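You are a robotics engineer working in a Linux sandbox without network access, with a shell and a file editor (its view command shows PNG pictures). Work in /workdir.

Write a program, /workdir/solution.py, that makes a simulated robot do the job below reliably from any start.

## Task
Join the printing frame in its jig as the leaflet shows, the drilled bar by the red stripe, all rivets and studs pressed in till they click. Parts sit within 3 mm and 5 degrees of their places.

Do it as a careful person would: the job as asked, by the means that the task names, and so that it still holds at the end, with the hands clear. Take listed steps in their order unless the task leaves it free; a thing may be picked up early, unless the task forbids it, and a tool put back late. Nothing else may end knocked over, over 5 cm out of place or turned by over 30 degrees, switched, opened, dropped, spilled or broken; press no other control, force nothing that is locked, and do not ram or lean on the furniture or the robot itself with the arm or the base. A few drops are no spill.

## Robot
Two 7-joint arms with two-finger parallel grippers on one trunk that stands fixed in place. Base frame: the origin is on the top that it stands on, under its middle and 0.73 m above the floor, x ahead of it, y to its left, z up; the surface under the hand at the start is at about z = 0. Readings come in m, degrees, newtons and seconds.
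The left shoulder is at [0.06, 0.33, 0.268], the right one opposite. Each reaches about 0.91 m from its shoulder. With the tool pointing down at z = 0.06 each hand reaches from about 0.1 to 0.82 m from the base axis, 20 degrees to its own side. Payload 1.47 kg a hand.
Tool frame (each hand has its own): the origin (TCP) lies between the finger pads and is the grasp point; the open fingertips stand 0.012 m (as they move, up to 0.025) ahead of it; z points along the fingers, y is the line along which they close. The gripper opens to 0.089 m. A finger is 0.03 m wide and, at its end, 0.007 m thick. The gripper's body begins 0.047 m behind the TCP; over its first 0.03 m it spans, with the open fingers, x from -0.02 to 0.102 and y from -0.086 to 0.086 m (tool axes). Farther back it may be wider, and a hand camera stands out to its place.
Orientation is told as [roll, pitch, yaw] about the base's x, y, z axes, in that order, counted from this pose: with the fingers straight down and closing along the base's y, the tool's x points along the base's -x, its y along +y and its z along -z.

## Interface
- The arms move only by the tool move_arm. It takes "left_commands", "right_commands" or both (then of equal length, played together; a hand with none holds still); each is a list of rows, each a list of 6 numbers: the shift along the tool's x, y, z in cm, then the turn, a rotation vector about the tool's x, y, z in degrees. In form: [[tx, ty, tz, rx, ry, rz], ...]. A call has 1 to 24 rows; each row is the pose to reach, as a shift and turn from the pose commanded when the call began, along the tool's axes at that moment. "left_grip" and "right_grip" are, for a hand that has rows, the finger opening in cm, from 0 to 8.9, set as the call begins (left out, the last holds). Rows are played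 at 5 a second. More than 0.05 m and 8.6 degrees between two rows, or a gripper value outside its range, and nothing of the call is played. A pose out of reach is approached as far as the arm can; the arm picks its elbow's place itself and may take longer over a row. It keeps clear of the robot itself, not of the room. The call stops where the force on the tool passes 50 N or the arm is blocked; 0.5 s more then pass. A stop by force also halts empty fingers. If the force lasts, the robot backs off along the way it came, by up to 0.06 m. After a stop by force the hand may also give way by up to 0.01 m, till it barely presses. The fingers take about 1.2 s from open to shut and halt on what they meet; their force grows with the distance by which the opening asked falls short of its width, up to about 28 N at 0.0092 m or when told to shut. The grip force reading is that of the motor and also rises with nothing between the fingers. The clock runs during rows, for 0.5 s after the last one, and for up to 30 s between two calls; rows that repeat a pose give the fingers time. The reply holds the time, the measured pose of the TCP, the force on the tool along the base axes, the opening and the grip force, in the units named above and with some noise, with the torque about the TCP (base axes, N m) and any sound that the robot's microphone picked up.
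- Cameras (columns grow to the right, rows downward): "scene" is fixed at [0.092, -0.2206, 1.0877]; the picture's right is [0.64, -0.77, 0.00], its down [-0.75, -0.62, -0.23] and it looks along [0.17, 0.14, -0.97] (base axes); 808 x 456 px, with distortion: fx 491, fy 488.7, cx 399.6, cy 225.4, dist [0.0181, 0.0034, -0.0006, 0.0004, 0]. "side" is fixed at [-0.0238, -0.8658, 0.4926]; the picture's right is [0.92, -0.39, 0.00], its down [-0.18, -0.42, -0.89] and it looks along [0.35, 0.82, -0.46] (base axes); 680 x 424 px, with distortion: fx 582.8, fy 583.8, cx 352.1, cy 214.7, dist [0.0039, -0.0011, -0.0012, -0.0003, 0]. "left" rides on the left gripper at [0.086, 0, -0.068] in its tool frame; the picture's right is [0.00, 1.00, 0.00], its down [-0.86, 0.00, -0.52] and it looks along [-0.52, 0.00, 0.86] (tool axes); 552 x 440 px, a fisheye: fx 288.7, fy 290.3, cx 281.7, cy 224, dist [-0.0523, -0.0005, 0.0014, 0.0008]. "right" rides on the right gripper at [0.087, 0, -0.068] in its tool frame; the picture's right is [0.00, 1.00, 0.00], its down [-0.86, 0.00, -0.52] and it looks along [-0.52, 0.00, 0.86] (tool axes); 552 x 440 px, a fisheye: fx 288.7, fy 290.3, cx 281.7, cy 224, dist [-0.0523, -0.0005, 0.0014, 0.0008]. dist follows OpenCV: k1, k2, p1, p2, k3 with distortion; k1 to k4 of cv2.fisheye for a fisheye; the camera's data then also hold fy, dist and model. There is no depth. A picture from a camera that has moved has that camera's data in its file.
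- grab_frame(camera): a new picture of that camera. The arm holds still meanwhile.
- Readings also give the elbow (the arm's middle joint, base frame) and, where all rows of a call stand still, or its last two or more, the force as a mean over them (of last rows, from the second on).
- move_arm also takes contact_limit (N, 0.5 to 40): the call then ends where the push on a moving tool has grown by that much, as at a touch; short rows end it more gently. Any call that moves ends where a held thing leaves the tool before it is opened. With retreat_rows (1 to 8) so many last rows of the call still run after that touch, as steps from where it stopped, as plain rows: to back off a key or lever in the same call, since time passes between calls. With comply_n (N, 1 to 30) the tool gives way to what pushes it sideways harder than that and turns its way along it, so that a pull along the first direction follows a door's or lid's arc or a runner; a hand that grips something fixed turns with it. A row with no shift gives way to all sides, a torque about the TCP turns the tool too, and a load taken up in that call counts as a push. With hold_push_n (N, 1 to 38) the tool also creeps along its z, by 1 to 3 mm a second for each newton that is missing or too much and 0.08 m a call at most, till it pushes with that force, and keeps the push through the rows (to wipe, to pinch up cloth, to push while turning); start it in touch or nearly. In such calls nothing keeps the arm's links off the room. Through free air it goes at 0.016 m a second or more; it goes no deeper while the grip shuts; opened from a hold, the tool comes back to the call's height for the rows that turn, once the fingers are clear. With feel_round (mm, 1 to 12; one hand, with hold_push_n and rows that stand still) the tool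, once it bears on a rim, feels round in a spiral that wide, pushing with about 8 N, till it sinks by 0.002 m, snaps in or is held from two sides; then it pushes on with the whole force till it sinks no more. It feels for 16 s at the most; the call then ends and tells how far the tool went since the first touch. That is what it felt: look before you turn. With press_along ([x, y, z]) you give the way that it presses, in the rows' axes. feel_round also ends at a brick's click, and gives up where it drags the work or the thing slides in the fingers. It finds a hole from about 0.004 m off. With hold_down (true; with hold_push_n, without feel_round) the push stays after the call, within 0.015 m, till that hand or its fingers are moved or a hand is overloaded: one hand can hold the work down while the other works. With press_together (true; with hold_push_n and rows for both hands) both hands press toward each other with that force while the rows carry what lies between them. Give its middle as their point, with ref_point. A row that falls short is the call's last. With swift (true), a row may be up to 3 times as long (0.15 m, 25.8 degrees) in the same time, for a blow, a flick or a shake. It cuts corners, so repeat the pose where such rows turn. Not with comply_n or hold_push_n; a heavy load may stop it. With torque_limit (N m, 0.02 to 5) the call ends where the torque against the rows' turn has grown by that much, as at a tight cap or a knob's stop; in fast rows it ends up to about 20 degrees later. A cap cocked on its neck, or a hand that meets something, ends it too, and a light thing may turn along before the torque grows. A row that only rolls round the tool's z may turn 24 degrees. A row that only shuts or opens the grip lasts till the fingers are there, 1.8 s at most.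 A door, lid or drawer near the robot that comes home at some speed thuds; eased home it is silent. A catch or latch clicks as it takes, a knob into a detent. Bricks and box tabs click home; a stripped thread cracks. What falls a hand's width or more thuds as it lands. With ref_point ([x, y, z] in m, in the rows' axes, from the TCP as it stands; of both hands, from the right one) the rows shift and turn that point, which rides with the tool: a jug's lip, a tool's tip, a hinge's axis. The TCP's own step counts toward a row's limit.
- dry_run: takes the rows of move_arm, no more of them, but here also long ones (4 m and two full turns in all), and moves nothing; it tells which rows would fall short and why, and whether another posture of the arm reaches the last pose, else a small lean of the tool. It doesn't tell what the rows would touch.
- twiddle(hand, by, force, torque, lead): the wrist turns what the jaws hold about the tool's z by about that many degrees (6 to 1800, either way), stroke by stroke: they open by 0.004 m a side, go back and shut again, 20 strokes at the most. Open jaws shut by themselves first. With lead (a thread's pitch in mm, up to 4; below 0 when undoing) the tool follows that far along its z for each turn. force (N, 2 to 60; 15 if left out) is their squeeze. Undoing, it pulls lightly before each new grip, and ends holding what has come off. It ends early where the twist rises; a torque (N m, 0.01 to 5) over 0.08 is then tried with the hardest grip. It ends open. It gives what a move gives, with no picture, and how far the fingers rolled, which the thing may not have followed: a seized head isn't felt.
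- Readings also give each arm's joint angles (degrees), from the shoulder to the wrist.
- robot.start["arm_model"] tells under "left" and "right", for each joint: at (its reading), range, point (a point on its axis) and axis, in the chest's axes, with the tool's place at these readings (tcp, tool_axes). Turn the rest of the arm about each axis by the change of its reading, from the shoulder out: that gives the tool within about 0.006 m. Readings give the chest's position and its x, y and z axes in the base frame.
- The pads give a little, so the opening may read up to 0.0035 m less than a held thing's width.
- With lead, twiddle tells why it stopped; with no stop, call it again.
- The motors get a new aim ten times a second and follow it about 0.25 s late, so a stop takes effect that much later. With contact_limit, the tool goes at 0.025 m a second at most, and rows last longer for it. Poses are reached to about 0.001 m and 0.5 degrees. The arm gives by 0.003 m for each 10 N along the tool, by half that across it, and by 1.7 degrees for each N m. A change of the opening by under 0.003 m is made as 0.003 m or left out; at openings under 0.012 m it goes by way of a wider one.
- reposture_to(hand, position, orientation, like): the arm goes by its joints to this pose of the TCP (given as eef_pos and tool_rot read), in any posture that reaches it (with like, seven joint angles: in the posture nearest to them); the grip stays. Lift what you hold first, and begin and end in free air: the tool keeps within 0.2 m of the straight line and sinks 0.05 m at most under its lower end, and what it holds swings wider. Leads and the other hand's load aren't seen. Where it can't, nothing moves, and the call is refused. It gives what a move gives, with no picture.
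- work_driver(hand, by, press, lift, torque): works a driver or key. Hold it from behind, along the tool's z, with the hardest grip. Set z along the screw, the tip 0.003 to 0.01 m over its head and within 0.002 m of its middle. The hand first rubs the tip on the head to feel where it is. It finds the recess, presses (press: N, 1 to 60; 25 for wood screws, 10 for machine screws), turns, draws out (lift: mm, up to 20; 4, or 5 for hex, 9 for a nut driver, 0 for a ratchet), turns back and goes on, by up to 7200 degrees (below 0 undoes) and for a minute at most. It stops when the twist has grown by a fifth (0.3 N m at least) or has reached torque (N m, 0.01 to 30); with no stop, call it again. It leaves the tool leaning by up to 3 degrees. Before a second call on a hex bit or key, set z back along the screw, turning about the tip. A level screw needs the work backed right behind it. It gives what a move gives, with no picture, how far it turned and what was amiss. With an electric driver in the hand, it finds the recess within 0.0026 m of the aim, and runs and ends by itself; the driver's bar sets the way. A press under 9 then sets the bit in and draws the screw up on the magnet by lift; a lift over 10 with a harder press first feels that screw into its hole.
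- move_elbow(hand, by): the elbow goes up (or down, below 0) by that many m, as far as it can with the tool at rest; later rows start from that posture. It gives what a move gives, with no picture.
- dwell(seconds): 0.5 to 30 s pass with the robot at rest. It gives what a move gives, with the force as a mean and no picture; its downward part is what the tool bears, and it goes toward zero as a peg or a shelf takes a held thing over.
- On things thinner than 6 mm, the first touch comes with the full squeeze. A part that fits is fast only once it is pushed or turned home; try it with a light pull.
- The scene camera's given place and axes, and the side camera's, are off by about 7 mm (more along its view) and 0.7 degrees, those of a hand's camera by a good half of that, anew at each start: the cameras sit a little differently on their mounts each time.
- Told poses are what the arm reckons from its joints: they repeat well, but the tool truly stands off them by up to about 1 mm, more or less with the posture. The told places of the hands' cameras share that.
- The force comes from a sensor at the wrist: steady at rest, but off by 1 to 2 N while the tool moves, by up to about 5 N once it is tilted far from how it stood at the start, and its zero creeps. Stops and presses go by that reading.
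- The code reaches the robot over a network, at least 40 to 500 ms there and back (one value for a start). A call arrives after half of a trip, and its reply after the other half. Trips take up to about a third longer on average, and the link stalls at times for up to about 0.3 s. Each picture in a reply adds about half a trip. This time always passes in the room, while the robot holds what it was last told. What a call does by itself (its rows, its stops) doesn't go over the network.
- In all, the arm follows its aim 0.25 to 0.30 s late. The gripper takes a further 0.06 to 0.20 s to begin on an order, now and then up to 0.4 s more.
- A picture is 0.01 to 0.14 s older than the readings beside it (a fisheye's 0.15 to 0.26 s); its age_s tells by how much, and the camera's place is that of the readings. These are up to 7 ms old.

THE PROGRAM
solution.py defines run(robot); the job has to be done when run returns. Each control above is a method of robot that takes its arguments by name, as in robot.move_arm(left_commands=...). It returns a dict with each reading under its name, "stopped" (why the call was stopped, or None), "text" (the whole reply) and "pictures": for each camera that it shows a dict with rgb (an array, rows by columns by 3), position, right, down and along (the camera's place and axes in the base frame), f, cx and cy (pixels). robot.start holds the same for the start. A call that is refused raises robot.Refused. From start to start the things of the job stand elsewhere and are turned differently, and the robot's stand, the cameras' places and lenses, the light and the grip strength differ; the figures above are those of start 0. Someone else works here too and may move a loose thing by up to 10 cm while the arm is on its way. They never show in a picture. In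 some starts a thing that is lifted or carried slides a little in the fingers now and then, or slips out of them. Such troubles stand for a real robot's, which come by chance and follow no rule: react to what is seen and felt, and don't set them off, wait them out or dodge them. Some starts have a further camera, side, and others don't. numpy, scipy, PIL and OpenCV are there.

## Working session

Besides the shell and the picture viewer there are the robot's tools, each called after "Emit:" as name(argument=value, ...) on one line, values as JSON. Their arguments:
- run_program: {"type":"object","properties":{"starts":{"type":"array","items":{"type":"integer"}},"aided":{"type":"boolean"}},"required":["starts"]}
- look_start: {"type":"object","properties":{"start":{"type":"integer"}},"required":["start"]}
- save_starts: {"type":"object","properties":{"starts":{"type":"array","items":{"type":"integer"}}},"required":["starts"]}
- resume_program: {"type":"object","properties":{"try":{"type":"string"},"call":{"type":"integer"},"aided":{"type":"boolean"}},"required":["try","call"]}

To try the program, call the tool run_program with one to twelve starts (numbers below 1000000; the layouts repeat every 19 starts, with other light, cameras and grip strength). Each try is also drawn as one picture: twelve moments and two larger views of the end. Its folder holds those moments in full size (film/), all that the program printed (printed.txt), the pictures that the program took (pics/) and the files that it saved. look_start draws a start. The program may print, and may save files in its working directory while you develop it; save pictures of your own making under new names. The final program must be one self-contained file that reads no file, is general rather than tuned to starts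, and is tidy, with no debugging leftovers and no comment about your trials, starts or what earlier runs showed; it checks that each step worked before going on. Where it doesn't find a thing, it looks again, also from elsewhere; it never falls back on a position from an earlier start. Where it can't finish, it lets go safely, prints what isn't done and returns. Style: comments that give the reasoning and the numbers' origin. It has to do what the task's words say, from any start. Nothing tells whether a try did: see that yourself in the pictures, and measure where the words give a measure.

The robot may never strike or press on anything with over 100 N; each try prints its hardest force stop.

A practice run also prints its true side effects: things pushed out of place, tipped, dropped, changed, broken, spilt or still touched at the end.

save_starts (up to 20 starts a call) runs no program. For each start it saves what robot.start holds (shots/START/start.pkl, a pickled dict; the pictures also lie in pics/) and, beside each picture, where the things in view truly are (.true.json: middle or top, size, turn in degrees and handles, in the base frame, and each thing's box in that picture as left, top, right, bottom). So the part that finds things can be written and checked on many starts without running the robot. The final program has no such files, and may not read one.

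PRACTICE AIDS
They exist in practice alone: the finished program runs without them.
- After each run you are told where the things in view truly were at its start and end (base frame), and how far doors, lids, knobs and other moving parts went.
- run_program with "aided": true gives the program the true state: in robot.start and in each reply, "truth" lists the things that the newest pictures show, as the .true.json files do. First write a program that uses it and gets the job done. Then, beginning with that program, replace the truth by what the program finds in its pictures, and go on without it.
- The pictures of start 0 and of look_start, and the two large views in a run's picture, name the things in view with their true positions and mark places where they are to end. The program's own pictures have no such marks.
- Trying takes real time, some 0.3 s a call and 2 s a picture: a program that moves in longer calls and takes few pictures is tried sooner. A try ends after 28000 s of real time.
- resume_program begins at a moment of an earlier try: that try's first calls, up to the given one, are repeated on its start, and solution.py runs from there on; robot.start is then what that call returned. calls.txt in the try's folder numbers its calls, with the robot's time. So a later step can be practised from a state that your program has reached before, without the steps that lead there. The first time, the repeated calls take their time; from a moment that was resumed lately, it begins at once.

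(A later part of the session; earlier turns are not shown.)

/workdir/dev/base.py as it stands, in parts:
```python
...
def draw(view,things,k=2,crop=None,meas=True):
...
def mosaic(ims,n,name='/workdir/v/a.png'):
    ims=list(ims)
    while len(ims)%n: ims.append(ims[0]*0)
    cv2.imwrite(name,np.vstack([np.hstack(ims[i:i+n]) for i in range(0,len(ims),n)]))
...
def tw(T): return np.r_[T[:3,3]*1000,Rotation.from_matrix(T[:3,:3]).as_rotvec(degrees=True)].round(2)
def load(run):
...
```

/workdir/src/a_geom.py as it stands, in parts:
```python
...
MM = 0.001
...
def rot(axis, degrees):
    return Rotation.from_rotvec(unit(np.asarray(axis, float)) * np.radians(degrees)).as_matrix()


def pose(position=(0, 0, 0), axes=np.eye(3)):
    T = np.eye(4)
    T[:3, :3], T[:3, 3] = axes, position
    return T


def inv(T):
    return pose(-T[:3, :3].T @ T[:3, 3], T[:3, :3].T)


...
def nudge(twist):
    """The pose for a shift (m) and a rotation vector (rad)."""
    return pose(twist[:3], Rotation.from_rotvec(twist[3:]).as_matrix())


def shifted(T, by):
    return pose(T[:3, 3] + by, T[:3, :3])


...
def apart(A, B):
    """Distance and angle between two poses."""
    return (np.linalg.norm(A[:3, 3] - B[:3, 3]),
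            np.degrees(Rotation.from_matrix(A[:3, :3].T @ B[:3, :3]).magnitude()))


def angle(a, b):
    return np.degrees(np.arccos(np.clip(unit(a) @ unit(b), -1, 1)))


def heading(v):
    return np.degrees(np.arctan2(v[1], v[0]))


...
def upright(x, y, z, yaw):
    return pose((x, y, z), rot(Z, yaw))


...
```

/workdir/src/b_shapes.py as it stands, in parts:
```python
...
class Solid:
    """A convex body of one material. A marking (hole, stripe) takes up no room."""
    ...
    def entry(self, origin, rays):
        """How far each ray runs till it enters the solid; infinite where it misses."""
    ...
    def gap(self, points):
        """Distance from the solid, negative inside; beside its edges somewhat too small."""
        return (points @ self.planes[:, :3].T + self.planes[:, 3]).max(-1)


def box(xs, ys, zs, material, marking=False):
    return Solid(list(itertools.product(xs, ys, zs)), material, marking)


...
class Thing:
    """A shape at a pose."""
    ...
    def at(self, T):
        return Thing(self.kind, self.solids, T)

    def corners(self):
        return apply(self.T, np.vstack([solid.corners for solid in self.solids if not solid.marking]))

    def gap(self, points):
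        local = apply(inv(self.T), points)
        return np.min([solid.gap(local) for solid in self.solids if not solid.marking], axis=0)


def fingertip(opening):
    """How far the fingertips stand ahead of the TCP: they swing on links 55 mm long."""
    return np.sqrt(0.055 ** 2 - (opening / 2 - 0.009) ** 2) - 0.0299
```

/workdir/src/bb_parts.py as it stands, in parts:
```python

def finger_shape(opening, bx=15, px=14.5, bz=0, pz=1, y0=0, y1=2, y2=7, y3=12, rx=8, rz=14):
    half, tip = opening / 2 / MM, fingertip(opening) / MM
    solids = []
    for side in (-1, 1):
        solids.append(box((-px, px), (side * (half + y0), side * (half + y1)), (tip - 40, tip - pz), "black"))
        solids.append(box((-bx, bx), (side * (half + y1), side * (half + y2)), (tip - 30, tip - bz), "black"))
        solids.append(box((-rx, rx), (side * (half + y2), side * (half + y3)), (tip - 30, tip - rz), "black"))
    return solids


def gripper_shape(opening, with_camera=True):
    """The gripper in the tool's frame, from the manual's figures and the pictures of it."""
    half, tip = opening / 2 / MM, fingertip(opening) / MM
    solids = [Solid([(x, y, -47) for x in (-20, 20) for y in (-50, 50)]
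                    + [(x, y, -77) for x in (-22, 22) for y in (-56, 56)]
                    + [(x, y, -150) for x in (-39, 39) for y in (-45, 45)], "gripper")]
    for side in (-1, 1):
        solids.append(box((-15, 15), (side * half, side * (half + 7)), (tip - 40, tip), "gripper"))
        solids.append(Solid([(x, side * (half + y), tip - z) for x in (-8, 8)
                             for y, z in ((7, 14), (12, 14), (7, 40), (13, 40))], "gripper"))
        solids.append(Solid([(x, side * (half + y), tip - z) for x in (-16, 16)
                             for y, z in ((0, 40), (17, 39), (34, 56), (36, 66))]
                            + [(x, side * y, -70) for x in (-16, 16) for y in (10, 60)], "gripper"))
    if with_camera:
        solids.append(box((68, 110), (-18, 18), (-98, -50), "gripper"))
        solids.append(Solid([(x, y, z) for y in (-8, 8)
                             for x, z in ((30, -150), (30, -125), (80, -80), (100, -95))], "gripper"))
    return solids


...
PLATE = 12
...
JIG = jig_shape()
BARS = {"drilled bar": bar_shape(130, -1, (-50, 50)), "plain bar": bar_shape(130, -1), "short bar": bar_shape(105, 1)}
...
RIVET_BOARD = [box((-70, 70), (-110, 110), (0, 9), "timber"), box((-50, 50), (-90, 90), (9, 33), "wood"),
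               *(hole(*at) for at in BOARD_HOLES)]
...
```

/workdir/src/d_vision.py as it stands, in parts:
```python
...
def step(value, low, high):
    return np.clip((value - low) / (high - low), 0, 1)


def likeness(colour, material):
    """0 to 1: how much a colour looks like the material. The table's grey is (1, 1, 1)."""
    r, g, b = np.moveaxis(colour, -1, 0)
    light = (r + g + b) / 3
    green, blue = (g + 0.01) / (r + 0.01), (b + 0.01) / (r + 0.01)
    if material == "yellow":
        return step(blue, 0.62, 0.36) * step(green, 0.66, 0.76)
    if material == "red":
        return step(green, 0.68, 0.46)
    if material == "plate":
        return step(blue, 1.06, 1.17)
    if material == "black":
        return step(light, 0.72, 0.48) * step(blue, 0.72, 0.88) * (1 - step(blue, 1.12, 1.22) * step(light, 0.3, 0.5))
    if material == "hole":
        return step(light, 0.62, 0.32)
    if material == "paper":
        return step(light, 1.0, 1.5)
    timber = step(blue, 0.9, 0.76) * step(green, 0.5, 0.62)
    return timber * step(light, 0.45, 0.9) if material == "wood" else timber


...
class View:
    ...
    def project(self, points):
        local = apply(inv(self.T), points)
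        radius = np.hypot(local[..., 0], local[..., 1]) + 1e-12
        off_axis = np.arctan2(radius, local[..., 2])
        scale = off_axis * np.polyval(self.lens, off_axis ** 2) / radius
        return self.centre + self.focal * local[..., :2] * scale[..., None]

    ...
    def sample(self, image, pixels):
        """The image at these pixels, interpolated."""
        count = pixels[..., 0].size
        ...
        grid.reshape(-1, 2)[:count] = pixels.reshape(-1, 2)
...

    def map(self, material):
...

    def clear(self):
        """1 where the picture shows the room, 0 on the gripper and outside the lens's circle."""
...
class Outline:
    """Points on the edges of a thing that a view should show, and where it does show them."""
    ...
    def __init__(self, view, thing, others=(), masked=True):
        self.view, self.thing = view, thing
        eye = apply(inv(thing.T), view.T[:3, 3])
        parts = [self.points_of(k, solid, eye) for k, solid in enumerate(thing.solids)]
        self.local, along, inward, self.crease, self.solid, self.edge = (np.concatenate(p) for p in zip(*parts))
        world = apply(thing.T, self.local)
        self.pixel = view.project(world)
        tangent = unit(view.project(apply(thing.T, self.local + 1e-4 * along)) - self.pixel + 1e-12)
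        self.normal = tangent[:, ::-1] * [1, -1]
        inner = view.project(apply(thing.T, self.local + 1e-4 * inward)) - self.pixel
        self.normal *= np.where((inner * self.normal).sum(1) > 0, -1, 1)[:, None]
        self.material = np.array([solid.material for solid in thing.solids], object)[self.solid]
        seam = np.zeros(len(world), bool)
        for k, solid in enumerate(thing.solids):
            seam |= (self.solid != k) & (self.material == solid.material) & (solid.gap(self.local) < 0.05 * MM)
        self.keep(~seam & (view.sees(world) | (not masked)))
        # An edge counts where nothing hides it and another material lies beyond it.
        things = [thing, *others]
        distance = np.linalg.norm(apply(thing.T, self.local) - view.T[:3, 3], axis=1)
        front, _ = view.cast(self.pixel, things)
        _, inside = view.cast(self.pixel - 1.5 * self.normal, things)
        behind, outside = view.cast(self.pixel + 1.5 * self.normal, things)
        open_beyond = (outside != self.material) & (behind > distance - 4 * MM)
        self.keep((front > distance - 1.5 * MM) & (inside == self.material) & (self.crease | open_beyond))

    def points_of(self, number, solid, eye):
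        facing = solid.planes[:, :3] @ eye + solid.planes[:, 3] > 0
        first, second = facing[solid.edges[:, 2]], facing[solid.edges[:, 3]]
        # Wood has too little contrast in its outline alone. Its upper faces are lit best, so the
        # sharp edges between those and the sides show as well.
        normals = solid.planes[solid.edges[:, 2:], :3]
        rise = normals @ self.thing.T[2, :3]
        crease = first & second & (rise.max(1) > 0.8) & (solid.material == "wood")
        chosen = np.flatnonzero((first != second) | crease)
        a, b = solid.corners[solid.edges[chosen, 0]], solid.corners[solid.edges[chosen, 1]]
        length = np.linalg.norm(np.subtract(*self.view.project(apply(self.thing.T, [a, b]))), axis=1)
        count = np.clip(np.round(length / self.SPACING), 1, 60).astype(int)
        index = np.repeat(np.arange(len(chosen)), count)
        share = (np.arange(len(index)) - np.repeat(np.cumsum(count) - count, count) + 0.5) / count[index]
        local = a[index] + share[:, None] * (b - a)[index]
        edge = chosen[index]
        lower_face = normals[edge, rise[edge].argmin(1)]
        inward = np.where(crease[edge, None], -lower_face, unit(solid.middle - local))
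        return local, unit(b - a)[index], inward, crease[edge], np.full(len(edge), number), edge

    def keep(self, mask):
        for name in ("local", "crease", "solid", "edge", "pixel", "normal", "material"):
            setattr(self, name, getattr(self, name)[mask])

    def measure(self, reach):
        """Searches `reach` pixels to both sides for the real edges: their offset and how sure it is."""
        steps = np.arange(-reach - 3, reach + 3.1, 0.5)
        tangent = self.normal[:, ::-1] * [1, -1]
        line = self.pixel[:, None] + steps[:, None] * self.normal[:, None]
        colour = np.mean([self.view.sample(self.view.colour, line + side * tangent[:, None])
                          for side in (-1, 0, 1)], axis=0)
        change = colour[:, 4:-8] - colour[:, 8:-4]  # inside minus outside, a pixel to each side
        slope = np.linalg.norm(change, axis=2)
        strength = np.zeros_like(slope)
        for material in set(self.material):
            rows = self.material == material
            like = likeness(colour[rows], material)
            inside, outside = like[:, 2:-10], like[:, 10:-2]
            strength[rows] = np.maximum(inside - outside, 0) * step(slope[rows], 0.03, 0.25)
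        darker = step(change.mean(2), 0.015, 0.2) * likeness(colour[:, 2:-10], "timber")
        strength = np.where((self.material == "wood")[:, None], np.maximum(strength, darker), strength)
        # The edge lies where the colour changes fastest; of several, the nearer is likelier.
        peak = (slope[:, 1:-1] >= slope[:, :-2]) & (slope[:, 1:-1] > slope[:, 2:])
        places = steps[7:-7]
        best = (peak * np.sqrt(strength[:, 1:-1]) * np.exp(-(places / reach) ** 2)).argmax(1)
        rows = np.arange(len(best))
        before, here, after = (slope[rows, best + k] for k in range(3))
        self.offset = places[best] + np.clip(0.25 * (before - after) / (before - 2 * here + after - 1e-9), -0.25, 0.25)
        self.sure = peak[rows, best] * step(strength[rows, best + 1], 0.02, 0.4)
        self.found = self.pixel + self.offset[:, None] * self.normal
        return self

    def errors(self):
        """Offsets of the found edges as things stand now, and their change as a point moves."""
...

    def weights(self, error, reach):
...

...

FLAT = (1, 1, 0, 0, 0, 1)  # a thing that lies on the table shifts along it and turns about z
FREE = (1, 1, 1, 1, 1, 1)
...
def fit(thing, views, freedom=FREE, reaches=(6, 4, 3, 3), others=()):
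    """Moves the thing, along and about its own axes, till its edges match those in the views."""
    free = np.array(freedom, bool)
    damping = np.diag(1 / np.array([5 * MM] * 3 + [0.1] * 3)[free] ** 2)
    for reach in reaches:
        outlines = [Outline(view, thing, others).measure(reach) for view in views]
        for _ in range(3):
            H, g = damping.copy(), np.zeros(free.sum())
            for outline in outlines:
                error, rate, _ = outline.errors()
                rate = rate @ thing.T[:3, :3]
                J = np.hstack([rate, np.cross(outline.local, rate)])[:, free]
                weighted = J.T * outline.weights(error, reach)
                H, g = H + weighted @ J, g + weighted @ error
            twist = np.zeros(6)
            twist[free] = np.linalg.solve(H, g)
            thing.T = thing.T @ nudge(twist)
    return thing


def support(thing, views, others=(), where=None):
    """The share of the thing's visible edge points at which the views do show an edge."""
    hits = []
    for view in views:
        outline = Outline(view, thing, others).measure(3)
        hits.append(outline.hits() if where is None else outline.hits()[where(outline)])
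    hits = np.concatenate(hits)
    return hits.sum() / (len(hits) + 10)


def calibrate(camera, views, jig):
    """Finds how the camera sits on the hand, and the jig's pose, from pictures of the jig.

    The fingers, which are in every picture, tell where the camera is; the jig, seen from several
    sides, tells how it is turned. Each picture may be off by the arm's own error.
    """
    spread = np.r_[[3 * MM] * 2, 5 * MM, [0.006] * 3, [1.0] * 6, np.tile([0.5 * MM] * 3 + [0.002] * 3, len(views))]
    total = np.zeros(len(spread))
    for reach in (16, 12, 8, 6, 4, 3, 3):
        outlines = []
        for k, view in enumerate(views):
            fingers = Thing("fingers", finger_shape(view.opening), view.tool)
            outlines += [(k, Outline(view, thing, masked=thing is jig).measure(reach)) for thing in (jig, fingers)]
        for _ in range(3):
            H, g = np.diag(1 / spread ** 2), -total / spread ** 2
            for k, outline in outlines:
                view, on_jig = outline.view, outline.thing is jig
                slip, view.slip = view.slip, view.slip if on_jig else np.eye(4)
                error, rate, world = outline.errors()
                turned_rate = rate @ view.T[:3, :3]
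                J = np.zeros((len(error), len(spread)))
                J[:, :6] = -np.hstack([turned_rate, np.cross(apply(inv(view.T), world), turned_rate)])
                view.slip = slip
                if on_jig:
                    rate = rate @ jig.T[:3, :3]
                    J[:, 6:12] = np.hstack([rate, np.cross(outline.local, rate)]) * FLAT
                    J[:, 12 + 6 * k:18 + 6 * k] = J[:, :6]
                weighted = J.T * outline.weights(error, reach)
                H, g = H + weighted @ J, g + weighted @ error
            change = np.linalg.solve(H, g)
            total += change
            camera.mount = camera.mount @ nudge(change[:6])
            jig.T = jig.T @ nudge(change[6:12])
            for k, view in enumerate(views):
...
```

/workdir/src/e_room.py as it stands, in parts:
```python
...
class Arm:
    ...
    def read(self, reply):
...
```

View /workdir/v/a.png

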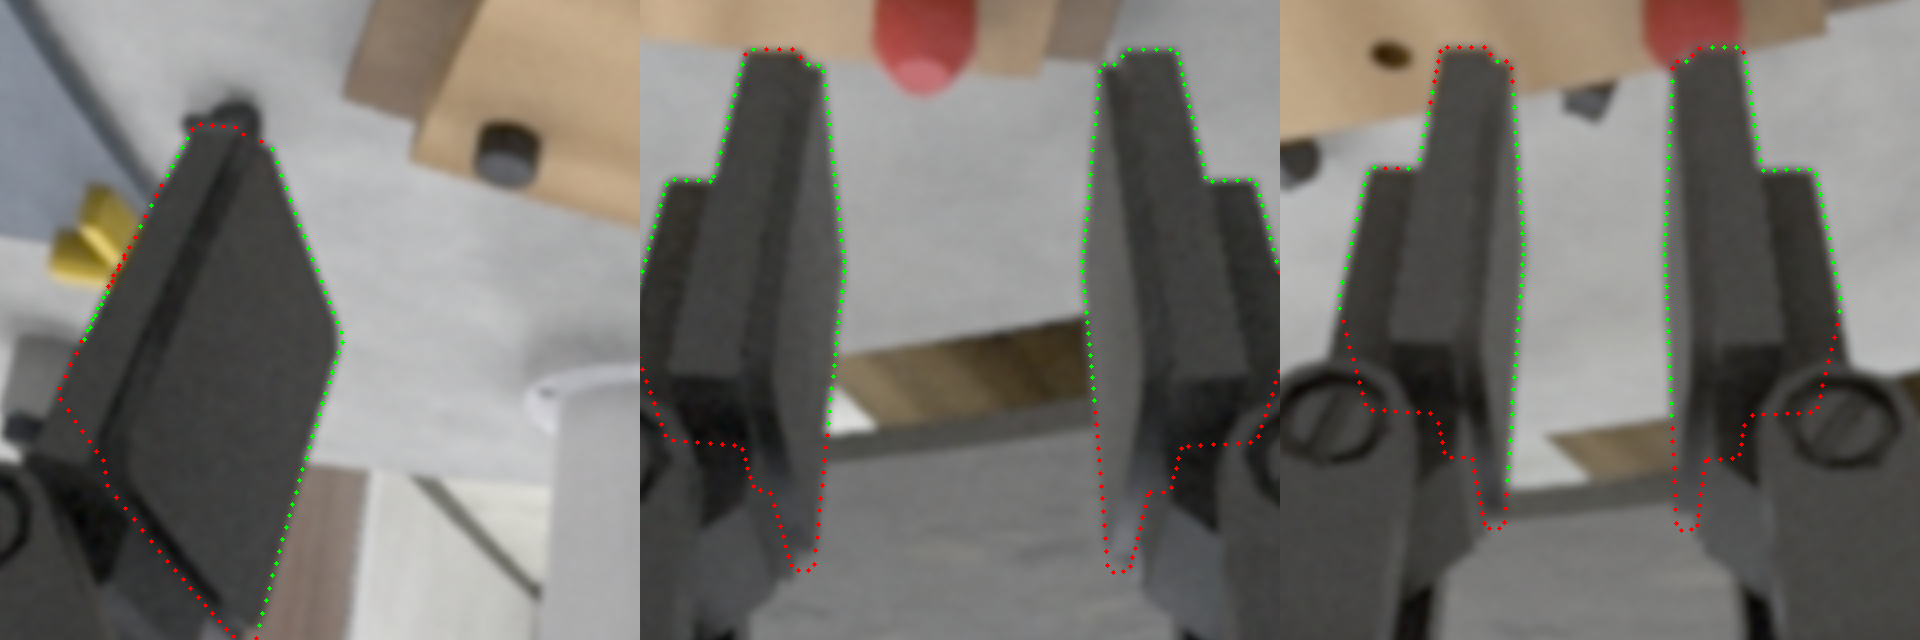

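```bash
cd /workdir && python3 - <<'E'
p='/workdir/src/bb_parts.py'; s=open(p).read()
a=s.index('def finger_shape'); b=s.index('def gripper_shape')
s=s[:a]+'''def finger_shape(opening):
    """Pad, blade and rib of the fingers' ends, in the tool's frame, as the hand's camera shows them."""
    half, tip = opening / 2 / MM, fingertip(opening) / MM
    return [box((-wide, wide), (side * (half + inner), side * (half + outer)), (tip - 40, tip - short), "black")
            for wide, inner, outer, short in ((13.9, 0.1, 2, 2), (16.4, 2, 7, 3.2), (8.4, 7, 13.9, 12.3))
            for side in (-1, 1)]


'''+s[b:]
s=s.replace("((7, 14), (12, 14), (7, 40), (13, 40))","((7, 12), (14, 12), (7, 40), (14, 40))")
s+='''# The leaflet stands like an easel; its origin is the middle of its foot, and it leans toward +y.
def leaflet_shape(w=210, d=110, h=265):
    return [Solid([(x, y, z) for x in (-w, w) for y, z in ((0, 0), (d, h), (d + 1, h), (1, 0))], "paper")]
LEAFLET = leaflet_shape()
'''
open(p,'w').write(s)
p='/workdir/src/d_vision.py'; s=open(p).read()
a=s.index('FLAT = (1'); b=s.index('def support')
s=s[:a]+'''# How far a thing may be off along and about x, y and z (m, rad) when its fit begins.
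HELD = 1e-6
FLAT = np.array([0.01, 0.01, HELD, HELD, HELD, 0.1])  # it can only have slid on what it lies on
FREE = np.array([0.01, 0.01, 0.01, 0.3, 0.3, 0.3])


def fit(thing, views, spread=FREE, reaches=(6, 4, 3, 3), others=(), axes=np.eye(3)):
    """The thing, moved along and about these axes till its edges match those in the views."""
    thing, total = thing.at(thing.T), np.zeros(6)
    for reach in reaches:
        outlines = [Outline(view, thing, others).measure(reach) for view in views]
        for _ in range(3):
            H, g = np.diag(1 / spread ** 2), -total / spread ** 2
            for outline in outlines:
                error, rate, world = outline.errors()
                J = np.hstack([rate @ axes, np.cross(world - thing.position, rate) @ axes])
                weighted = J.T * outline.weights(error, reach)
                H, g = H + weighted @ J, g + weighted @ error
            change = np.linalg.solve(H, g)
            total += change
            frame = pose(thing.position, axes)
            thing.T = frame @ nudge(change) @ inv(frame) @ thing.T
    return thing


'''+s[b:]
s=s.replace("np.hstack([rate, np.cross(outline.local, rate)]) * FLAT","np.hstack([rate, np.cross(outline.local, rate)])")
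s=s.replace("[0.006] * 3, [1.0] * 6,","[0.006] * 3, 10 * FLAT,")
s=s.replace('''            outlines += [(k, Outline(view, thing, masked=thing is jig).measure(reach)) for thing in (jig, fingers)]
''','''            tips = Outline(view, fingers, masked=False)
            tips.keep(tips.local[:, 2] > fingertip(view.opening) - 22 * MM)
            outlines += [(k, tips.measure(reach)), (k, Outline(view, jig).measure(reach))]
''')
open(p,'w').write(s)
E
cat > src/dd_find.py <<'E'


# ---------------------------------------------------------------------------
# Finding things
# ---------------------------------------------------------------------------

TABLE = ((0.0, 0.72), (-0.62, 0.56))  # its extent in x and y
CELL = 3 * MM


def plan_map(views, material, points):
    """How much the views agree that the material is at these points, and how many see each."""
    total, count = 0, 0
    for view in views:
        pixels = view.project(points)
        seen = view.sample(view.clear(), pixels)
        total, count = total + seen * view.sample(view.map(material), pixels), count + seen
    return total / np.maximum(count, 1), count


def grid(area, z, cell=CELL):
    x, y = np.meshgrid(*(np.arange(low, high, cell) for low, high in area))
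    return np.dstack([x, y, np.full(x.shape, z)])


def search(views, patches, yaws, count=1):
    """The likeliest places of a pattern on the table, as (score, pose), best first.

    A patch is a level rectangle in mm: (material, z, x range, y range, weight).
    """
    layers = {(material, z): plan_map(views, material, grid(TABLE, z * MM))[0] for material, z, *_ in patches}
    size = int(max(np.hypot(np.abs(xs).max(), np.abs(ys).max()) for _, _, xs, ys, _ in patches) * MM / CELL) + 2
    cells = grid([(-size, size + 1)] * 2, 0, 1) * CELL / MM
    scores = []
    for yaw in yaws:
        x, y, _ = np.moveaxis(cells @ rot(Z, yaw), -1, 0)
        kernels = dict.fromkeys(layers, 0)
        for material, z, xs, ys, weight in patches:
            inside = step(np.minimum(np.minimum(x - min(xs), max(xs) - x), np.minimum(y - min(ys), max(ys) - y)), -1.5, 1.5)
            kernels[material, z] = kernels[material, z] + weight * inside / inside.sum()
        scores.append(sum(cv2.filter2D(layers[key], -1, kernel, borderType=cv2.BORDER_CONSTANT)
                          for key, kernel in kernels.items()))
    best, turn = np.max(scores, axis=0), np.argmax(scores, axis=0)
    peaks = np.argwhere(best == cv2.dilate(best, np.ones((7, 7))))
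    places = grid(TABLE, 0)
    return [(best[i, j], upright(*places[i, j], yaws[turn[i, j]]))
            for i, j in peaks[np.argsort(-best[tuple(peaks.T)])[:count]]]


def find_jig(views):
    """The jig, by its yellow stops round a blue plate and by the stripe, or None."""
    patches = [("red", PLATE, (-65, 65), (110, 122), 0.35), ("plate", PLATE, (-90, 90), (-65, 65), 0.25)]
    for i, j in itertools.product((-1, 1), repeat=2):
        patches.append(("yellow", 26, (94 * i, 128 * i), (106 * j, 116 * j), 0.08))
        patches.append(("yellow", 26, (131 * i, 141 * i), (69 * j, 103 * j), 0.08))
    score, T = search(views, patches, np.arange(0, 360, 4))[0]
    return fit(Thing("jig", JIG, T), views, FLAT, (14, 10, 6, 4, 3)) if score > 0.45 else None


def find_board(views):
    """The rivets' board, a light block on a dark base, or None."""
    patches = [("wood", 33, (-46, 46), (-86, 86), 0.6), ("timber", 9, (-66, 66), (-106, 106), 0.4)]
    for side in (-1, 1):
        patches.append(("timber", 9, (76 * side, 96 * side), (-100, 100), -0.25))
        patches.append(("timber", 9, (-60, 60), (116 * side, 136 * side), -0.25))
    score, T = search(views, patches, np.arange(0, 180, 4))[0]
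    board = fit(Thing("board", RIVET_BOARD, T), views, FLAT, (12, 8, 5, 3))
    return board if score > 0.4 and support(board, views) > 0.3 else None


def find_bars(views, known):
    """The bars that the views show besides the known things, however they have come to lie."""
    candidates = []
    for half, top in itertools.product((130, 105), (33, 25)):
        patches = [("wood", top, (4 - half, half - 4), (-11, 11), 1.0)]
        for side in (-1, 1):
            patches.append(("wood", top, (-half, half), (16 * side, 24 * side), -0.4))
            patches.append(("wood", top, ((half + 5) * side, (half + 20) * side), (-11, 11), -0.1))
        candidates += [(score, half, shifted(T, (top - 12) * MM * Z))
                       for score, T in search(views, patches, np.arange(0, 180, 3), 8) if score > 0.2]
    bars, tried = [], []
    for _, half, T in sorted(candidates, key=lambda candidate: -candidate[0]):
        if any(thing.gap(T[:3, 3]) < 5 * MM for thing in [*known, *bars, *tried] if thing.kind != "jig"):
            continue
        # The length that the search preferred isn't trusted: every kind of bar is tried at the
        # best place that was found for its own length, on each of its four faces.
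        others, fits = [*known, *bars], []
        for kind, solids in BARS.items():
            near = [(score, U) for score, other, U in candidates if (other == 105) == (kind == "short bar")
                    and abs((U[:3, 3] - T[:3, 3]) @ T[:3, 1]) < 12 * MM and apart(U, T)[0] < 0.06]
            for roll in (0, 90, 180, 270) if near else ():
                U = max(near, key=lambda candidate: candidate[0])[1] @ pose(axes=rot(X, roll))
                bar = fit(Thing(kind, solids, U), views, FREE, (10, 6, 3), others)
                fits.append((bar_evidence(bar, views, others), bar))
        evidence, bar = max(fits, key=lambda entry: entry[0])
        bar = fit(bar, views, FREE, (4, 3, 3), others)
        if DEBUG: print([(b.kind[0], round(e, 2)) for e, b in fits], round(_, 2), round(support(bar, views, others), 2))
        (bars if support(bar, views, others) > 0.4 else tried).append(bar)
    return bars


def bar_evidence(bar, views, others):
    """How well the views bear a bar out. Its ends and holes tell most about its kind and side."""
    outlines = [Outline(view, bar, others).measure(3) for view in views]
    hits, local, material = (np.concatenate(part) for part in
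                             zip(*[(o.hits(), o.local, o.material) for o in outlines]))
    half = np.abs(bar.solids[1].corners[:, 0]).max()
    telling = (np.abs(local[:, 0]) > half - 28 * MM) | (material == "hole")
    return ((hits - 0.4) * np.where(telling, 3, 1)).sum() / 100
DEBUG = False
E
cat > dev/t7.py <<'E'
exec(open('/workdir/dev/base.py').read()); DEBUG=True
ims=[]
for n in (12,15,9,17):
    st,C,V=load(f'007_start{n}'); L=[v for v in V if v.hand=='left']; R=[v for v in V if v.hand=='right']
    tr={t['name']:t for t in st['truth']}
    t0=time.time(); J=find_jig(L[:1]); t1=time.time(); calibrate(C['left'],L[:5],J); J2=J.at(J.T); calibrate(C['right'],R[:5],J2)
    print(n,'jig',tw(J.T),tr['frame jig']['centre'],tr['frame jig']['yaw'],'%.1f'%(t1-t0))
    t0=time.time(); B=find_board(R[5:8]); print(' board',tw(B.T),tr['rivet board']['centre'],tr['rivet board']['yaw'],'%.1f'%(time.time()-t0))
    t0=time.time(); bars=find_bars(L[5:8],[J,B]); print(' bars %.1f'%(time.time()-t0))
    for b in bars:
        t=min([t for t in st['truth'] if 'bar' in t['name']],key=lambda t:np.linalg.norm(t['centre']-b.position))
        print('  ',b.kind,'|',t['name'],(b.position-t['centre'])*1000,'%.1f'%heading(b.T[:3,0]),t['yaw'],'tilt %.1f'%angle(b.T[:3,2],Z),t.get('tilt'))
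    ims.append(draw(L[6],bars,1.5)[:520])
mosaic(ims,2)
E
python3 dev/t7.py
```

```text
12 jig [308.   -10.56   0.     0.    -0.   -90.04] [0.308, -0.011, 0.015] -90.0 1.1
 board [ 331.29 -319.96   -0.     -0.     -0.     86.42] [0.331, -0.32, 0.017] -94.0 0.5
[('d', np.float64(2.59)), ('d', np.float64(1.53)), ('d', np.float64(-0.34)), ('d', np.float64(1.25)), ('p', np.float64(4.46)), ('p', np.float64(1.63)), ('p', np.float64(1.53)), ('p', np.float64(1.37)), ('s', np.float64(1.62)), ('s', np.float64(1.07)), ('s', np.float64(0.56)), ('s', np.float64(1.07))] 0.85 0.73
[('d', np.float64(0.83)), ('d', np.float64(-0.28)), ('d', np.float64(0.73)), ('d', np.float64(-0.19)), ('p', np.float64(2.71)), ('p', np.float64(-0.18)), ('p', np.float64(2.6)), ('p', np.float64(-0.1)), ('s', np.float64(6.49)), ('s', np.float64(1.02)), ('s', np.float64(5.28)), ('s', np.float64(0.82))] 0.81 0.91
[('d', np.float64(8.33)), ('d', np.float64(0.98)), ('d', np.float64(5.83)), ('d', np.float64(0.68)), ('p', np.float64(6.43)), ('p', np.float64(1.1)), ('p', np.float64(5.32)), ('p', np.float64(0.8)), ('s', np.float64(3.16)), ('s', np.float64(0.18)), ('s', np.float64(0.97)), ('s', np.float64(0.77))] 0.74 0.88
[('d', np.float64(-4.54)), ('d', np.float64(-1.24)), ('d', np.float64(-4.24)), ('d', np.float64(-1.32)), ('p', np.float64(-2.72)), ('p', np.float64(-1.18)), ('p', np.float64(-2.72)), ('p', np.float64(-1.22)), ('s', np.float64(-1.64)), ('s', np.float64(-0.96)), ('s', np.float64(-1.38)), ('s', np.float64(0.56))] 0.48 0.54
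[('s', np.float64(-2.05)), ('s', np.float64(-1.78)), ('s', np.float64(-2.2)), ('s', np.float64(-2.46))] 0.31 0.19
[('s', np.float64(-1.2)), ('s', np.float64(-1.25)), ('s', np.float64(-1.9)), ('s', np.float64(-0.7))] 0.3 0.33
[('s', np.float64(-1.2)), ('s', np.float64(-1.25)), ('s', np.float64(-1.9)), ('s', np.float64(-0.7))] 0.29 0.33
 bars 4.9
   plain bar | plain long bar [-0.1123 -0.8363 -2.2872] 177.3 -2.0 tilt 7.9 0
   short bar | short bar [ 0.1894 -0.197  -0.4318] 177.5 -2.0 tilt 6.5 0
   drilled bar | drilled long bar [0.8312 1.4103 0.2145] 177.5 -2.0 tilt 2.0 0
   short bar | short bar [-0.4703  6.7387 -2.8331] 0.6 180.0 tilt 69.5 90
15 jig [ 280.83  -33.35    0.     -0.     -0.   -108.03] [0.281, -0.032, 0.015] -108.0 1.0
 board [ 375.52 -365.38   -0.     -0.     -0.     99.06] [0.375, -0.362, 0.017] -81.0 0.5
[('d', np.float64(3.39)), ('d', np.float64(1.19)), ('d', np.float64(-1.24)), ('d', np.float64(1.5)), ('p', np.float64(5.26)), ('p', np.float64(1.28)), ('p', np.float64(0.63)), ('p', np.float64(1.58)), ('s', np.float64(0.67)), ('s', np.float64(1.42)), ('s', np.float64(0.41)), ('s', np.float64(1.6))] 0.86 0.75
[('d', np.float64(0.83)), ('d', np.float64(0.45)), ('d', np.float64(0.99)), ('d', np.float64(0.59)), ('p', np.float64(2.7)), ('p', np.float64(0.55)), ('p', np.float64(2.86)), ('p', np.float64(0.7)), ('s', np.float64(7.03)), ('s', np.float64(1.29)), ('s', np.float64(6.65)), ('s', np.float64(1.12))] 0.82 0.93
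[('d', np.float64(8.95)), ('d', np.float64(0.33)), ('d', np.float64(5.65)), ('d', np.float64(0.68)), ('p', np.float64(6.44)), ('p', np.float64(0.42)), ('p', np.float64(5.2)), ('p', np.float64(0.78)), ('s', np.float64(1.64)), ('s', np.float64(0.66)), ('s', np.float64(1.35)), ('s', np.float64(0.37))] 0.65 0.87
[('d', np.float64(-2.83)), ('d', np.float64(-0.49)), ('d', np.float64(1.39)), ('d', np.float64(-1.43)), ('p', np.float64(-1.19)), ('p', np.float64(-0.34)), ('p', np.float64(2.95)), ('p', np.float64(-0.54)), ('s', np.float64(4.65)), ('s', np.float64(0.26)), ('s', np.float64(-0.55)), ('s', np.float64(-0.31))] 0.39 0.81
[('d', np.float64(-4.02)), ('d', np.float64(-4.84)), ('d', np.float64(-4.22)), ('d', np.float64(-4.25)), ('p', np.float64(-2.75)), ('p', np.float64(-3.28)), ('p', np.float64(-2.82)), ('p', np.float64(-2.69)), ('s', np.float64(-2.16)), ('s', np.float64(-3.0)), ('s', np.float64(-2.76)), ('s', np.float64(-3.31))] 0.3 0.19
[('s', np.float64(-2.51)), ('s', np.float64(-1.78)), ('s', np.float64(-2.73)), ('s', np.float64(-1.72))] 0.22 0.1
[('s', np.float64(-2.0)), ('s', np.float64(-1.63)), ('s', np.float64(-1.92)), ('s', np.float64(-1.44))] 0.21 0.1
 bars 5.2
   plain bar | plain long bar [ 0.3965 -1.5626  0.6732] -1.3 -1.0 tilt 2.7 0
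   short bar | short bar [ 0.6053 -1.527   0.9551] 178.0 -2.0 tilt 2.9 0
   drilled bar | drilled long bar [ 0.2622 -0.9151  0.5527] -1.4 -1.0 tilt 1.5 0
   short bar | short bar [ 0.896  -1.0047 -0.2723] 161.2 161.0 tilt 11.4 13
9 jig [ 337.92   -9.36    0.      0.      0.   -172.66] [0.338, -0.009, 0.015] -173.0 1.0
 board [ 345.49 -256.7    -0.     -0.     -0.     91.42] [0.346, -0.257, 0.017] -89.0 0.5
[('d', np.float64(3.12)), ('d', np.float64(1.35)), ('d', np.float64(-0.35)), ('d', np.float64(1.56)), ('p', np.float64(4.99)), ('p', np.float64(1.44)), ('p', np.float64(1.52)), ('p', np.float64(1.65)), ('s', np.float64(1.42)), ('s', np.float64(1.89)), ('s', np.float64(1.09)), ('s', np.float64(1.53))] 0.74 0.78
[('d', np.float64(7.27)), ('d', np.float64(1.35)), ('d', np.float64(2.83)), ('d', np.float64(1.19)), ('p', np.float64(5.06)), ('p', np.float64(1.42)), ('p', np.float64(1.14)), ('p', np.float64(1.28)), ('s', np.float64(0.61)), ('s', np.float64(1.58)), ('s', np.float64(0.21)), ('s', np.float64(1.53))] 0.71 0.76
[('d', np.float64(0.98)), ('d', np.float64(0.42)), ('d', np.float64(0.8)), ('d', np.float64(0.62)), ('p', np.float64(2.85)), ('p', np.float64(0.5)), ('p', np.float64(2.68)), ('p', np.float64(0.7)), ('s', np.float64(6.41)), ('s', np.float64(2.11)), ('s', np.float64(6.43)), ('s', np.float64(1.58))] 0.68 0.88
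[('d', np.float64(1.49)), ('d', np.float64(-0.45)), ('d', np.float64(1.13)), ('d', np.float64(0.3)), ('p', np.float64(1.49)), ('p', np.float64(-0.43)), ('p', np.float64(1.13)), ('p', np.float64(0.3)), ('s', np.float64(4.98)), ('s', np.float64(-0.07)), ('s', np.float64(6.32)), ('s', np.float64(0.22))] 0.67 0.87
[('d', np.float64(1.46)), ('d', np.float64(-0.66)), ('d', np.float64(1.13)), ('d', np.float64(0.29)), ('p', np.float64(1.46)), ('p', np.float64(-0.65)), ('p', np.float64(1.13)), ('p', np.float64(0.29)), ('s', np.float64(4.98)), ('s', np.float64(-0.06)), ('s', np.float64(6.33)), ('s', np.float64(0.68))] 0.61 0.87
[('d', np.float64(1.46)), ('d', np.float64(-0.66)), ('d', np.float64(1.13)), ('d', np.float64(0.29)), ('p', np.float64(1.46)), ('p', np.float64(-0.65)), ('p', np.float64(1.13)), ('p', np.float64(0.29)), ('s', np.float64(4.98)), ('s', np.float64(-0.06)), ('s', np.float64(6.33)), ('s', np.float64(0.68))] 0.6 0.87
[('d', np.float64(-0.85)), ('d', np.float64(0.34)), ('d', np.float64(-3.09)), ('d', np.float64(0.58)), ('p', np.float64(1.02)), ('p', np.float64(0.31)), ('p', np.float64(-1.22)), ('p', np.float64(0.64)), ('s', np.float64(5.28)), ('s', np.float64(1.4)), ('s', np.float64(3.92)), ('s', np.float64(0.88))] 0.54 0.77
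[('d', np.float64(-0.13)), ('d', np.float64(-1.37)), ('d', np.float64(-0.41)), ('d', np.float64(-0.87)), ('p', np.float64(-0.06)), ('p', np.float64(-1.13)), ('p', np.float64(-0.37)), ('p', np.float64(-0.78)), ('s', np.float64(-0.2)), ('s', np.float64(0.0)), ('s', np.float64(-0.08)), ('s', np.float64(-0.65))] 0.42 0.49
[('d', np.float64(-3.17)), ('d', np.float64(-3.63)), ('d', np.float64(-2.3)), ('d', np.float64(-3.11)), ('p', np.float64(-2.1)), ('p', np.float64(-2.39)), ('p', np.float64(-1.48)), ('p', np.float64(-1.86)), ('s', np.float64(-1.74)), ('s', np.float64(-2.01)), ('s', np.float64(-2.15)), ('s', np.float64(-2.23))] 0.35 0.18
 bars 8.3
   plain bar | plain long bar [-0.9877 -1.0047  1.0991] 10.5 10.0 tilt 6.4 0
   drilled bar | drilled long bar [-0.7044  0.0865  1.7174] 10.2 10.0 tilt 0.6 0
   short bar | short bar [-0.519  -0.0418 12.9198] 10.4 10.0 tilt 179.3 0
   short bar | short bar [-0.4746  0.0287 12.7498] 10.4 10.0 tilt 179.2 0
   short bar | short bar [-0.4766  0.028  12.7587] 10.4 10.0 tilt 179.2 0
   short bar | short bar [-0.4766  0.028  12.7587] 10.4 10.0 tilt 179.2 0
   short bar | short bar [-1.2771 -0.0789  2.0561] 9.9 10.0 tilt 2.1 0
   short bar | plain long bar [  -3.5998 -343.7167  -12.5527] 6.0 10.0 tilt 109.1 0
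17 jig [307.2  -11.18   0.     0.    -0.   -90.06] [0.308, -0.011, 0.015] -90.0 1.0
 board [ 356.67 -370.62   -0.     -0.     -0.     62.15] [0.357, -0.371, 0.017] -118.0 0.4
[('d', np.float64(3.6)), ('d', np.float64(1.33)), ('d', np.float64(-1.07)), ('d', np.float64(1.0)), ('p', np.float64(5.47)), ('p', np.float64(1.41)), ('p', np.float64(0.8)), ('p', np.float64(1.08)), ('s', np.float64(1.11)), ('s', np.float64(1.05)), ('s', np.float64(0.37)), ('s', np.float64(1.05))] 0.87 0.76
[('d', np.float64(1.08)), ('d', np.float64(-0.06)), ('d', np.float64(1.46)), ('d', np.float64(0.08)), ('p', np.float64(2.95)), ('p', np.float64(0.04)), ('p', np.float64(3.33)), ('p', np.float64(0.2)), ('s', np.float64(7.44)), ('s', np.float64(1.43)), ('s', np.float64(6.66)), ('s', np.float64(0.99))] 0.84 0.93
[('d', np.float64(8.04)), ('d', np.float64(0.72)), ('d', np.float64(4.43)), ('d', np.float64(1.05)), ('p', np.float64(6.22)), ('p', np.float64(0.8)), ('p', np.float64(2.83)), ('p', np.float64(1.0)), ('s', np.float64(1.69)), ('s', np.float64(0.84)), ('s', np.float64(2.0)), ('s', np.float64(1.02))] 0.66 0.84
[('d', np.float64(-1.39)), ('d', np.float64(0.41)), ('d', np.float64(-1.68)), ('d', np.float64(0.36)), ('p', np.float64(0.47)), ('p', np.float64(0.5)), ('p', np.float64(0.19)), ('p', np.float64(0.38)), ('s', np.float64(4.65)), ('s', np.float64(0.89)), ('s', np.float64(3.6)), ('s', np.float64(1.46))] 0.42 0.73
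[('d', np.float64(-3.94)), ('d', np.float64(-4.3)), ('d', np.float64(-3.41)), ('d', np.float64(-4.26)), ('p', np.float64(-2.94)), ('p', np.float64(-3.05)), ('p', np.float64(-2.46)), ('p', np.float64(-3.01)), ('s', np.float64(-2.3)), ('s', np.float64(-2.52)), ('s', np.float64(-2.97)), ('s', np.float64(-2.65))] 0.29 0.15
 bars 4.7
   plain bar | plain long bar [-1.5282 -0.3192  1.0102] 167.4 -13.0 tilt 4.6 0
   short bar | short bar [-0.2414 -0.7322  2.3775] 167.3 -13.0 tilt 3.1 0
   drilled bar | drilled long bar [-0.4918  0.3415  1.7772] 167.1 -13.0 tilt 2.2 0
   short bar | short bar [-0.7279 -0.5754  1.7011] 175.5 -4.0 tilt 2.8 0
```

```bash
cd /workdir && python3 - <<'E'
p='/workdir/src/d_vision.py'; s=open(p).read()
s=s.replace("self.local, along, inward, self.crease, self.solid, self.edge = (np.concatenate(p) for p in zip(*parts))",
 "self.local, along, inward, self.crease, self.lit, self.solid, self.edge = map(np.concatenate, zip(*parts))")
s=s.replace('''        self.keep((front > distance - 1.5 * MM) & (inside == self.material) & (self.crease | open_beyond))
''','''        # The dim sides of wood can't be told from a wooden board behind them.
        lost = (self.material == "wood") & ~self.lit & (view.sample(view.map("timber"), self.pixel + 4 * self.normal) > 0.5)
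        self.keep((front > distance - 1.5 * MM) & (inside == self.material) & (self.crease | open_beyond) & ~lost)
''')
s=s.replace('''        crease = first & second & (rise.max(1) > 0.8) & (solid.material == "wood")
''','''        lit = ((rise > 0.75) & np.column_stack([first, second])).any(1) & (solid.material == "wood")
        crease = first & second & lit
''')
s=s.replace("inward, crease[edge], np.full","inward, crease[edge], lit[edge], np.full")
s=s.replace('''("local", "crease", "solid",''','''("local", "crease", "lit", "solid",''')
s=s.replace('''            like = likeness(colour[rows], material)
''','''            like = likeness(colour[rows], "timber" if material == "wood" else material)
''')
s=s.replace('''np.where((self.material == "wood")[:, None], np.maximum(strength, darker), strength)''','''np.where(self.lit[:, None], np.maximum(strength, darker), strength)''')
s=s.replace('''timber * step(light, 0.45, 0.9) if''','''timber * step(light, 0.45, 0.9) * step(blue, 0.3, 0.42) if''')
open(p,'w').write(s)
p='/workdir/src/dd_find.py'; s=open(p).read()
s=s.replace("print([(b.kind[0], round(e, 2)) for e, b in fits]","print(' '.join('%s%.1f'%(b.kind[0], e) for e, b in fits)")
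s=s.replace('''        if any(thing.gap(T[:3, 3]) < 5 * MM for thing in [*known, *bars, *tried] if thing.kind != "jig"):
            continue
''','''        column = T[:3, 3] + np.outer(np.arange(-20, 21, 5) * MM, Z)
        if any(thing.gap(column).min() < 3 * MM for thing in [*known, *bars, *tried] if thing.kind != "jig"):
            continue
''').replace("others) > 0.4 else","others) > 0.55 else")
open(p,'w').write(s)
E
sed -i "s/ims.append(draw(L\[6\],bars,1.5)\[:520\])/ims+=[draw(v,bars,1.5)[:470,80:740] for v in L[5:8]] if n in (12,17) else []/; s/mosaic(ims,2)/mosaic(ims,3)/" dev/t7.py; python3 dev/t7.py | grep -v -E "jig|board"
```

```text
d3.6 d1.0 d-0.8 d-0.4 p5.5 p1.0 p1.1 p0.7 s0.7 s0.1 s1.7 s0.5 0.85 0.9
d0.0 d-0.4 d-0.2 d-0.8 p1.9 p-0.6 p1.7 p-0.6 s5.4 s0.1 s4.8 s0.3 0.81 0.9
d7.5 d-0.5 d5.4 d-0.3 p5.6 p-0.4 p4.8 p-0.1 s2.4 s-0.9 s0.0 s-0.3 0.74 0.88
d-3.8 d-1.4 d-3.7 d-1.7 p-1.9 p-0.6 p-1.8 p-0.8 s-0.8 s-0.5 s-0.4 s2.2 0.48 0.72
s-2.0 s-2.2 s-2.1 s-2.3 0.31 0.17
s-0.5 s-1.2 s-0.1 s-0.5 0.3 0.47
s-0.5 s-1.2 s-0.1 s-0.5 0.29 0.47
 bars 4.7
   plain bar | plain long bar [-0.0427  0.7359 -0.8958] 177.5 -2.0 tilt 2.0 0
   short bar | short bar [ 0.1255  0.2812 -0.8975] 177.5 -2.0 tilt 4.0 0
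   drilled bar | drilled long bar [0.8147 1.1035 0.1497] 177.6 -2.0 tilt 0.3 0
   short bar | short bar [1.1809 0.8238 0.8622] -0.3 180.0 tilt 90.0 90
d4.1 d0.6 d-1.6 d1.0 p6.0 p0.8 p0.2 p1.1 s0.9 s0.1 s0.3 s1.0 0.86 0.93
d0.5 d-0.2 d0.6 d-0.2 p2.3 p-0.3 p2.5 p-0.5 s6.2 s0.5 s5.8 s0.7 0.82 0.95
d8.6 d0.6 d5.4 d0.2 p6.1 p0.7 p4.9 p-0.7 s0.8 s-1.3 s0.6 s-0.3 0.65 0.92
d-2.4 d0.1 d0.9 d0.4 p-0.7 p0.3 p2.4 p0.6 s4.3 s1.1 s-0.3 s0.3 0.39 0.88
d-3.9 d-4.7 d-4.2 d-4.1 p-2.6 p-3.1 p-2.8 p-2.6 s-2.2 s-2.8 s-2.7 s-3.1 0.3 0.19
s-2.7 s-1.8 s-2.6 s-1.6 0.22 0.08
s-1.7 s-1.5 s-1.5 s-1.8 0.21 0.09
 bars 5.3
   plain bar | plain long bar [ 0.2577 -1.0461  1.2391] -1.3 -1.0 tilt 0.8 0
   short bar | short bar [ 0.6067 -1.3923  0.872 ] 178.0 -2.0 tilt 2.3 0
   drilled bar | drilled long bar [ 0.2428 -1.2084  0.557 ] -1.4 -1.0 tilt 0.3 0
   short bar | short bar [ 1.044  -1.1598  0.0746] 161.2 161.0 tilt 11.4 13
d3.6 d0.6 d-0.5 d1.0 p5.5 p0.8 p1.4 p1.1 s1.0 s1.0 s0.5 s1.1 0.74 0.88
d7.6 d0.9 d3.1 d0.0 p5.3 p0.9 p1.3 p0.2 s0.7 s1.0 s0.5 s1.0 0.71 0.86
d0.5 d-0.1 d0.1 d-0.9 p2.3 p-0.8 p2.0 p-0.3 s5.7 s1.0 s5.5 s0.4 0.68 0.9
d-0.5 d0.2 d-2.5 d0.3 p1.4 p0.3 p-0.7 p0.4 s5.3 s1.5 s4.5 s1.4 0.54 0.89
d-0.0 d-1.3 d-0.4 d-0.1 p0.1 p-1.0 p-0.3 p-0.8 s-0.2 s-0.1 s-0.1 s-0.3 0.39 0.48
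d-2.9 d-3.5 d-2.3 d-3.1 p-2.0 p-2.2 p-1.4 p-1.9 s-1.6 s-1.9 s-2.0 s-1.9 0.35 0.18
 bars 5.4
   plain bar | plain long bar [-1.5763  0.1318  1.9737] 10.5 10.0 tilt 1.3 0
   drilled bar | drilled long bar [-0.6873 -0.077   1.8897] 10.2 10.0 tilt 0.8 0
   short bar | short bar [-0.5035  0.2845  2.486 ] 10.3 10.0 tilt 1.9 0
   short bar | short bar [-1.1178 -0.9819  2.8486] 9.7 10.0 tilt 2.0 0
d4.0 d0.9 d-1.3 d0.5 p5.9 p0.9 p0.6 p0.7 s0.9 s0.7 s-0.1 s-0.3 0.87 0.92
d0.4 d-0.5 d0.4 d-0.5 p2.2 p-0.3 p2.3 p-1.9 s5.9 s-0.4 s5.5 s0.3 0.84 0.93
d7.8 d0.6 d4.3 d0.2 p5.9 p0.7 p2.8 p0.5 s1.5 s-0.7 s1.0 s0.6 0.66 0.88
d-1.2 d0.1 d-0.3 d0.3 p0.7 p0.2 p1.6 p0.1 s5.1 s1.2 s3.9 s0.9 0.42 0.87
d-4.1 d-4.3 d-3.3 d-4.1 p-3.0 p-3.1 p-2.4 p-2.9 s-2.3 s-2.6 s-2.9 s-2.7 0.29 0.15
 bars 4.8
   plain bar | plain long bar [-1.3682  0.4895  1.619 ] 167.4 -13.0 tilt 1.3 0
   short bar | short bar [-0.1382 -0.5363  2.2857] 167.3 -13.0 tilt 2.1 0
   drilled bar | drilled long bar [-0.5199 -0.0069  1.8724] 167.1 -13.0 tilt 1.1 0
   short bar | short bar [-0.7059 -1.4779  2.3916] 175.4 -4.0 tilt 1.5 0
```

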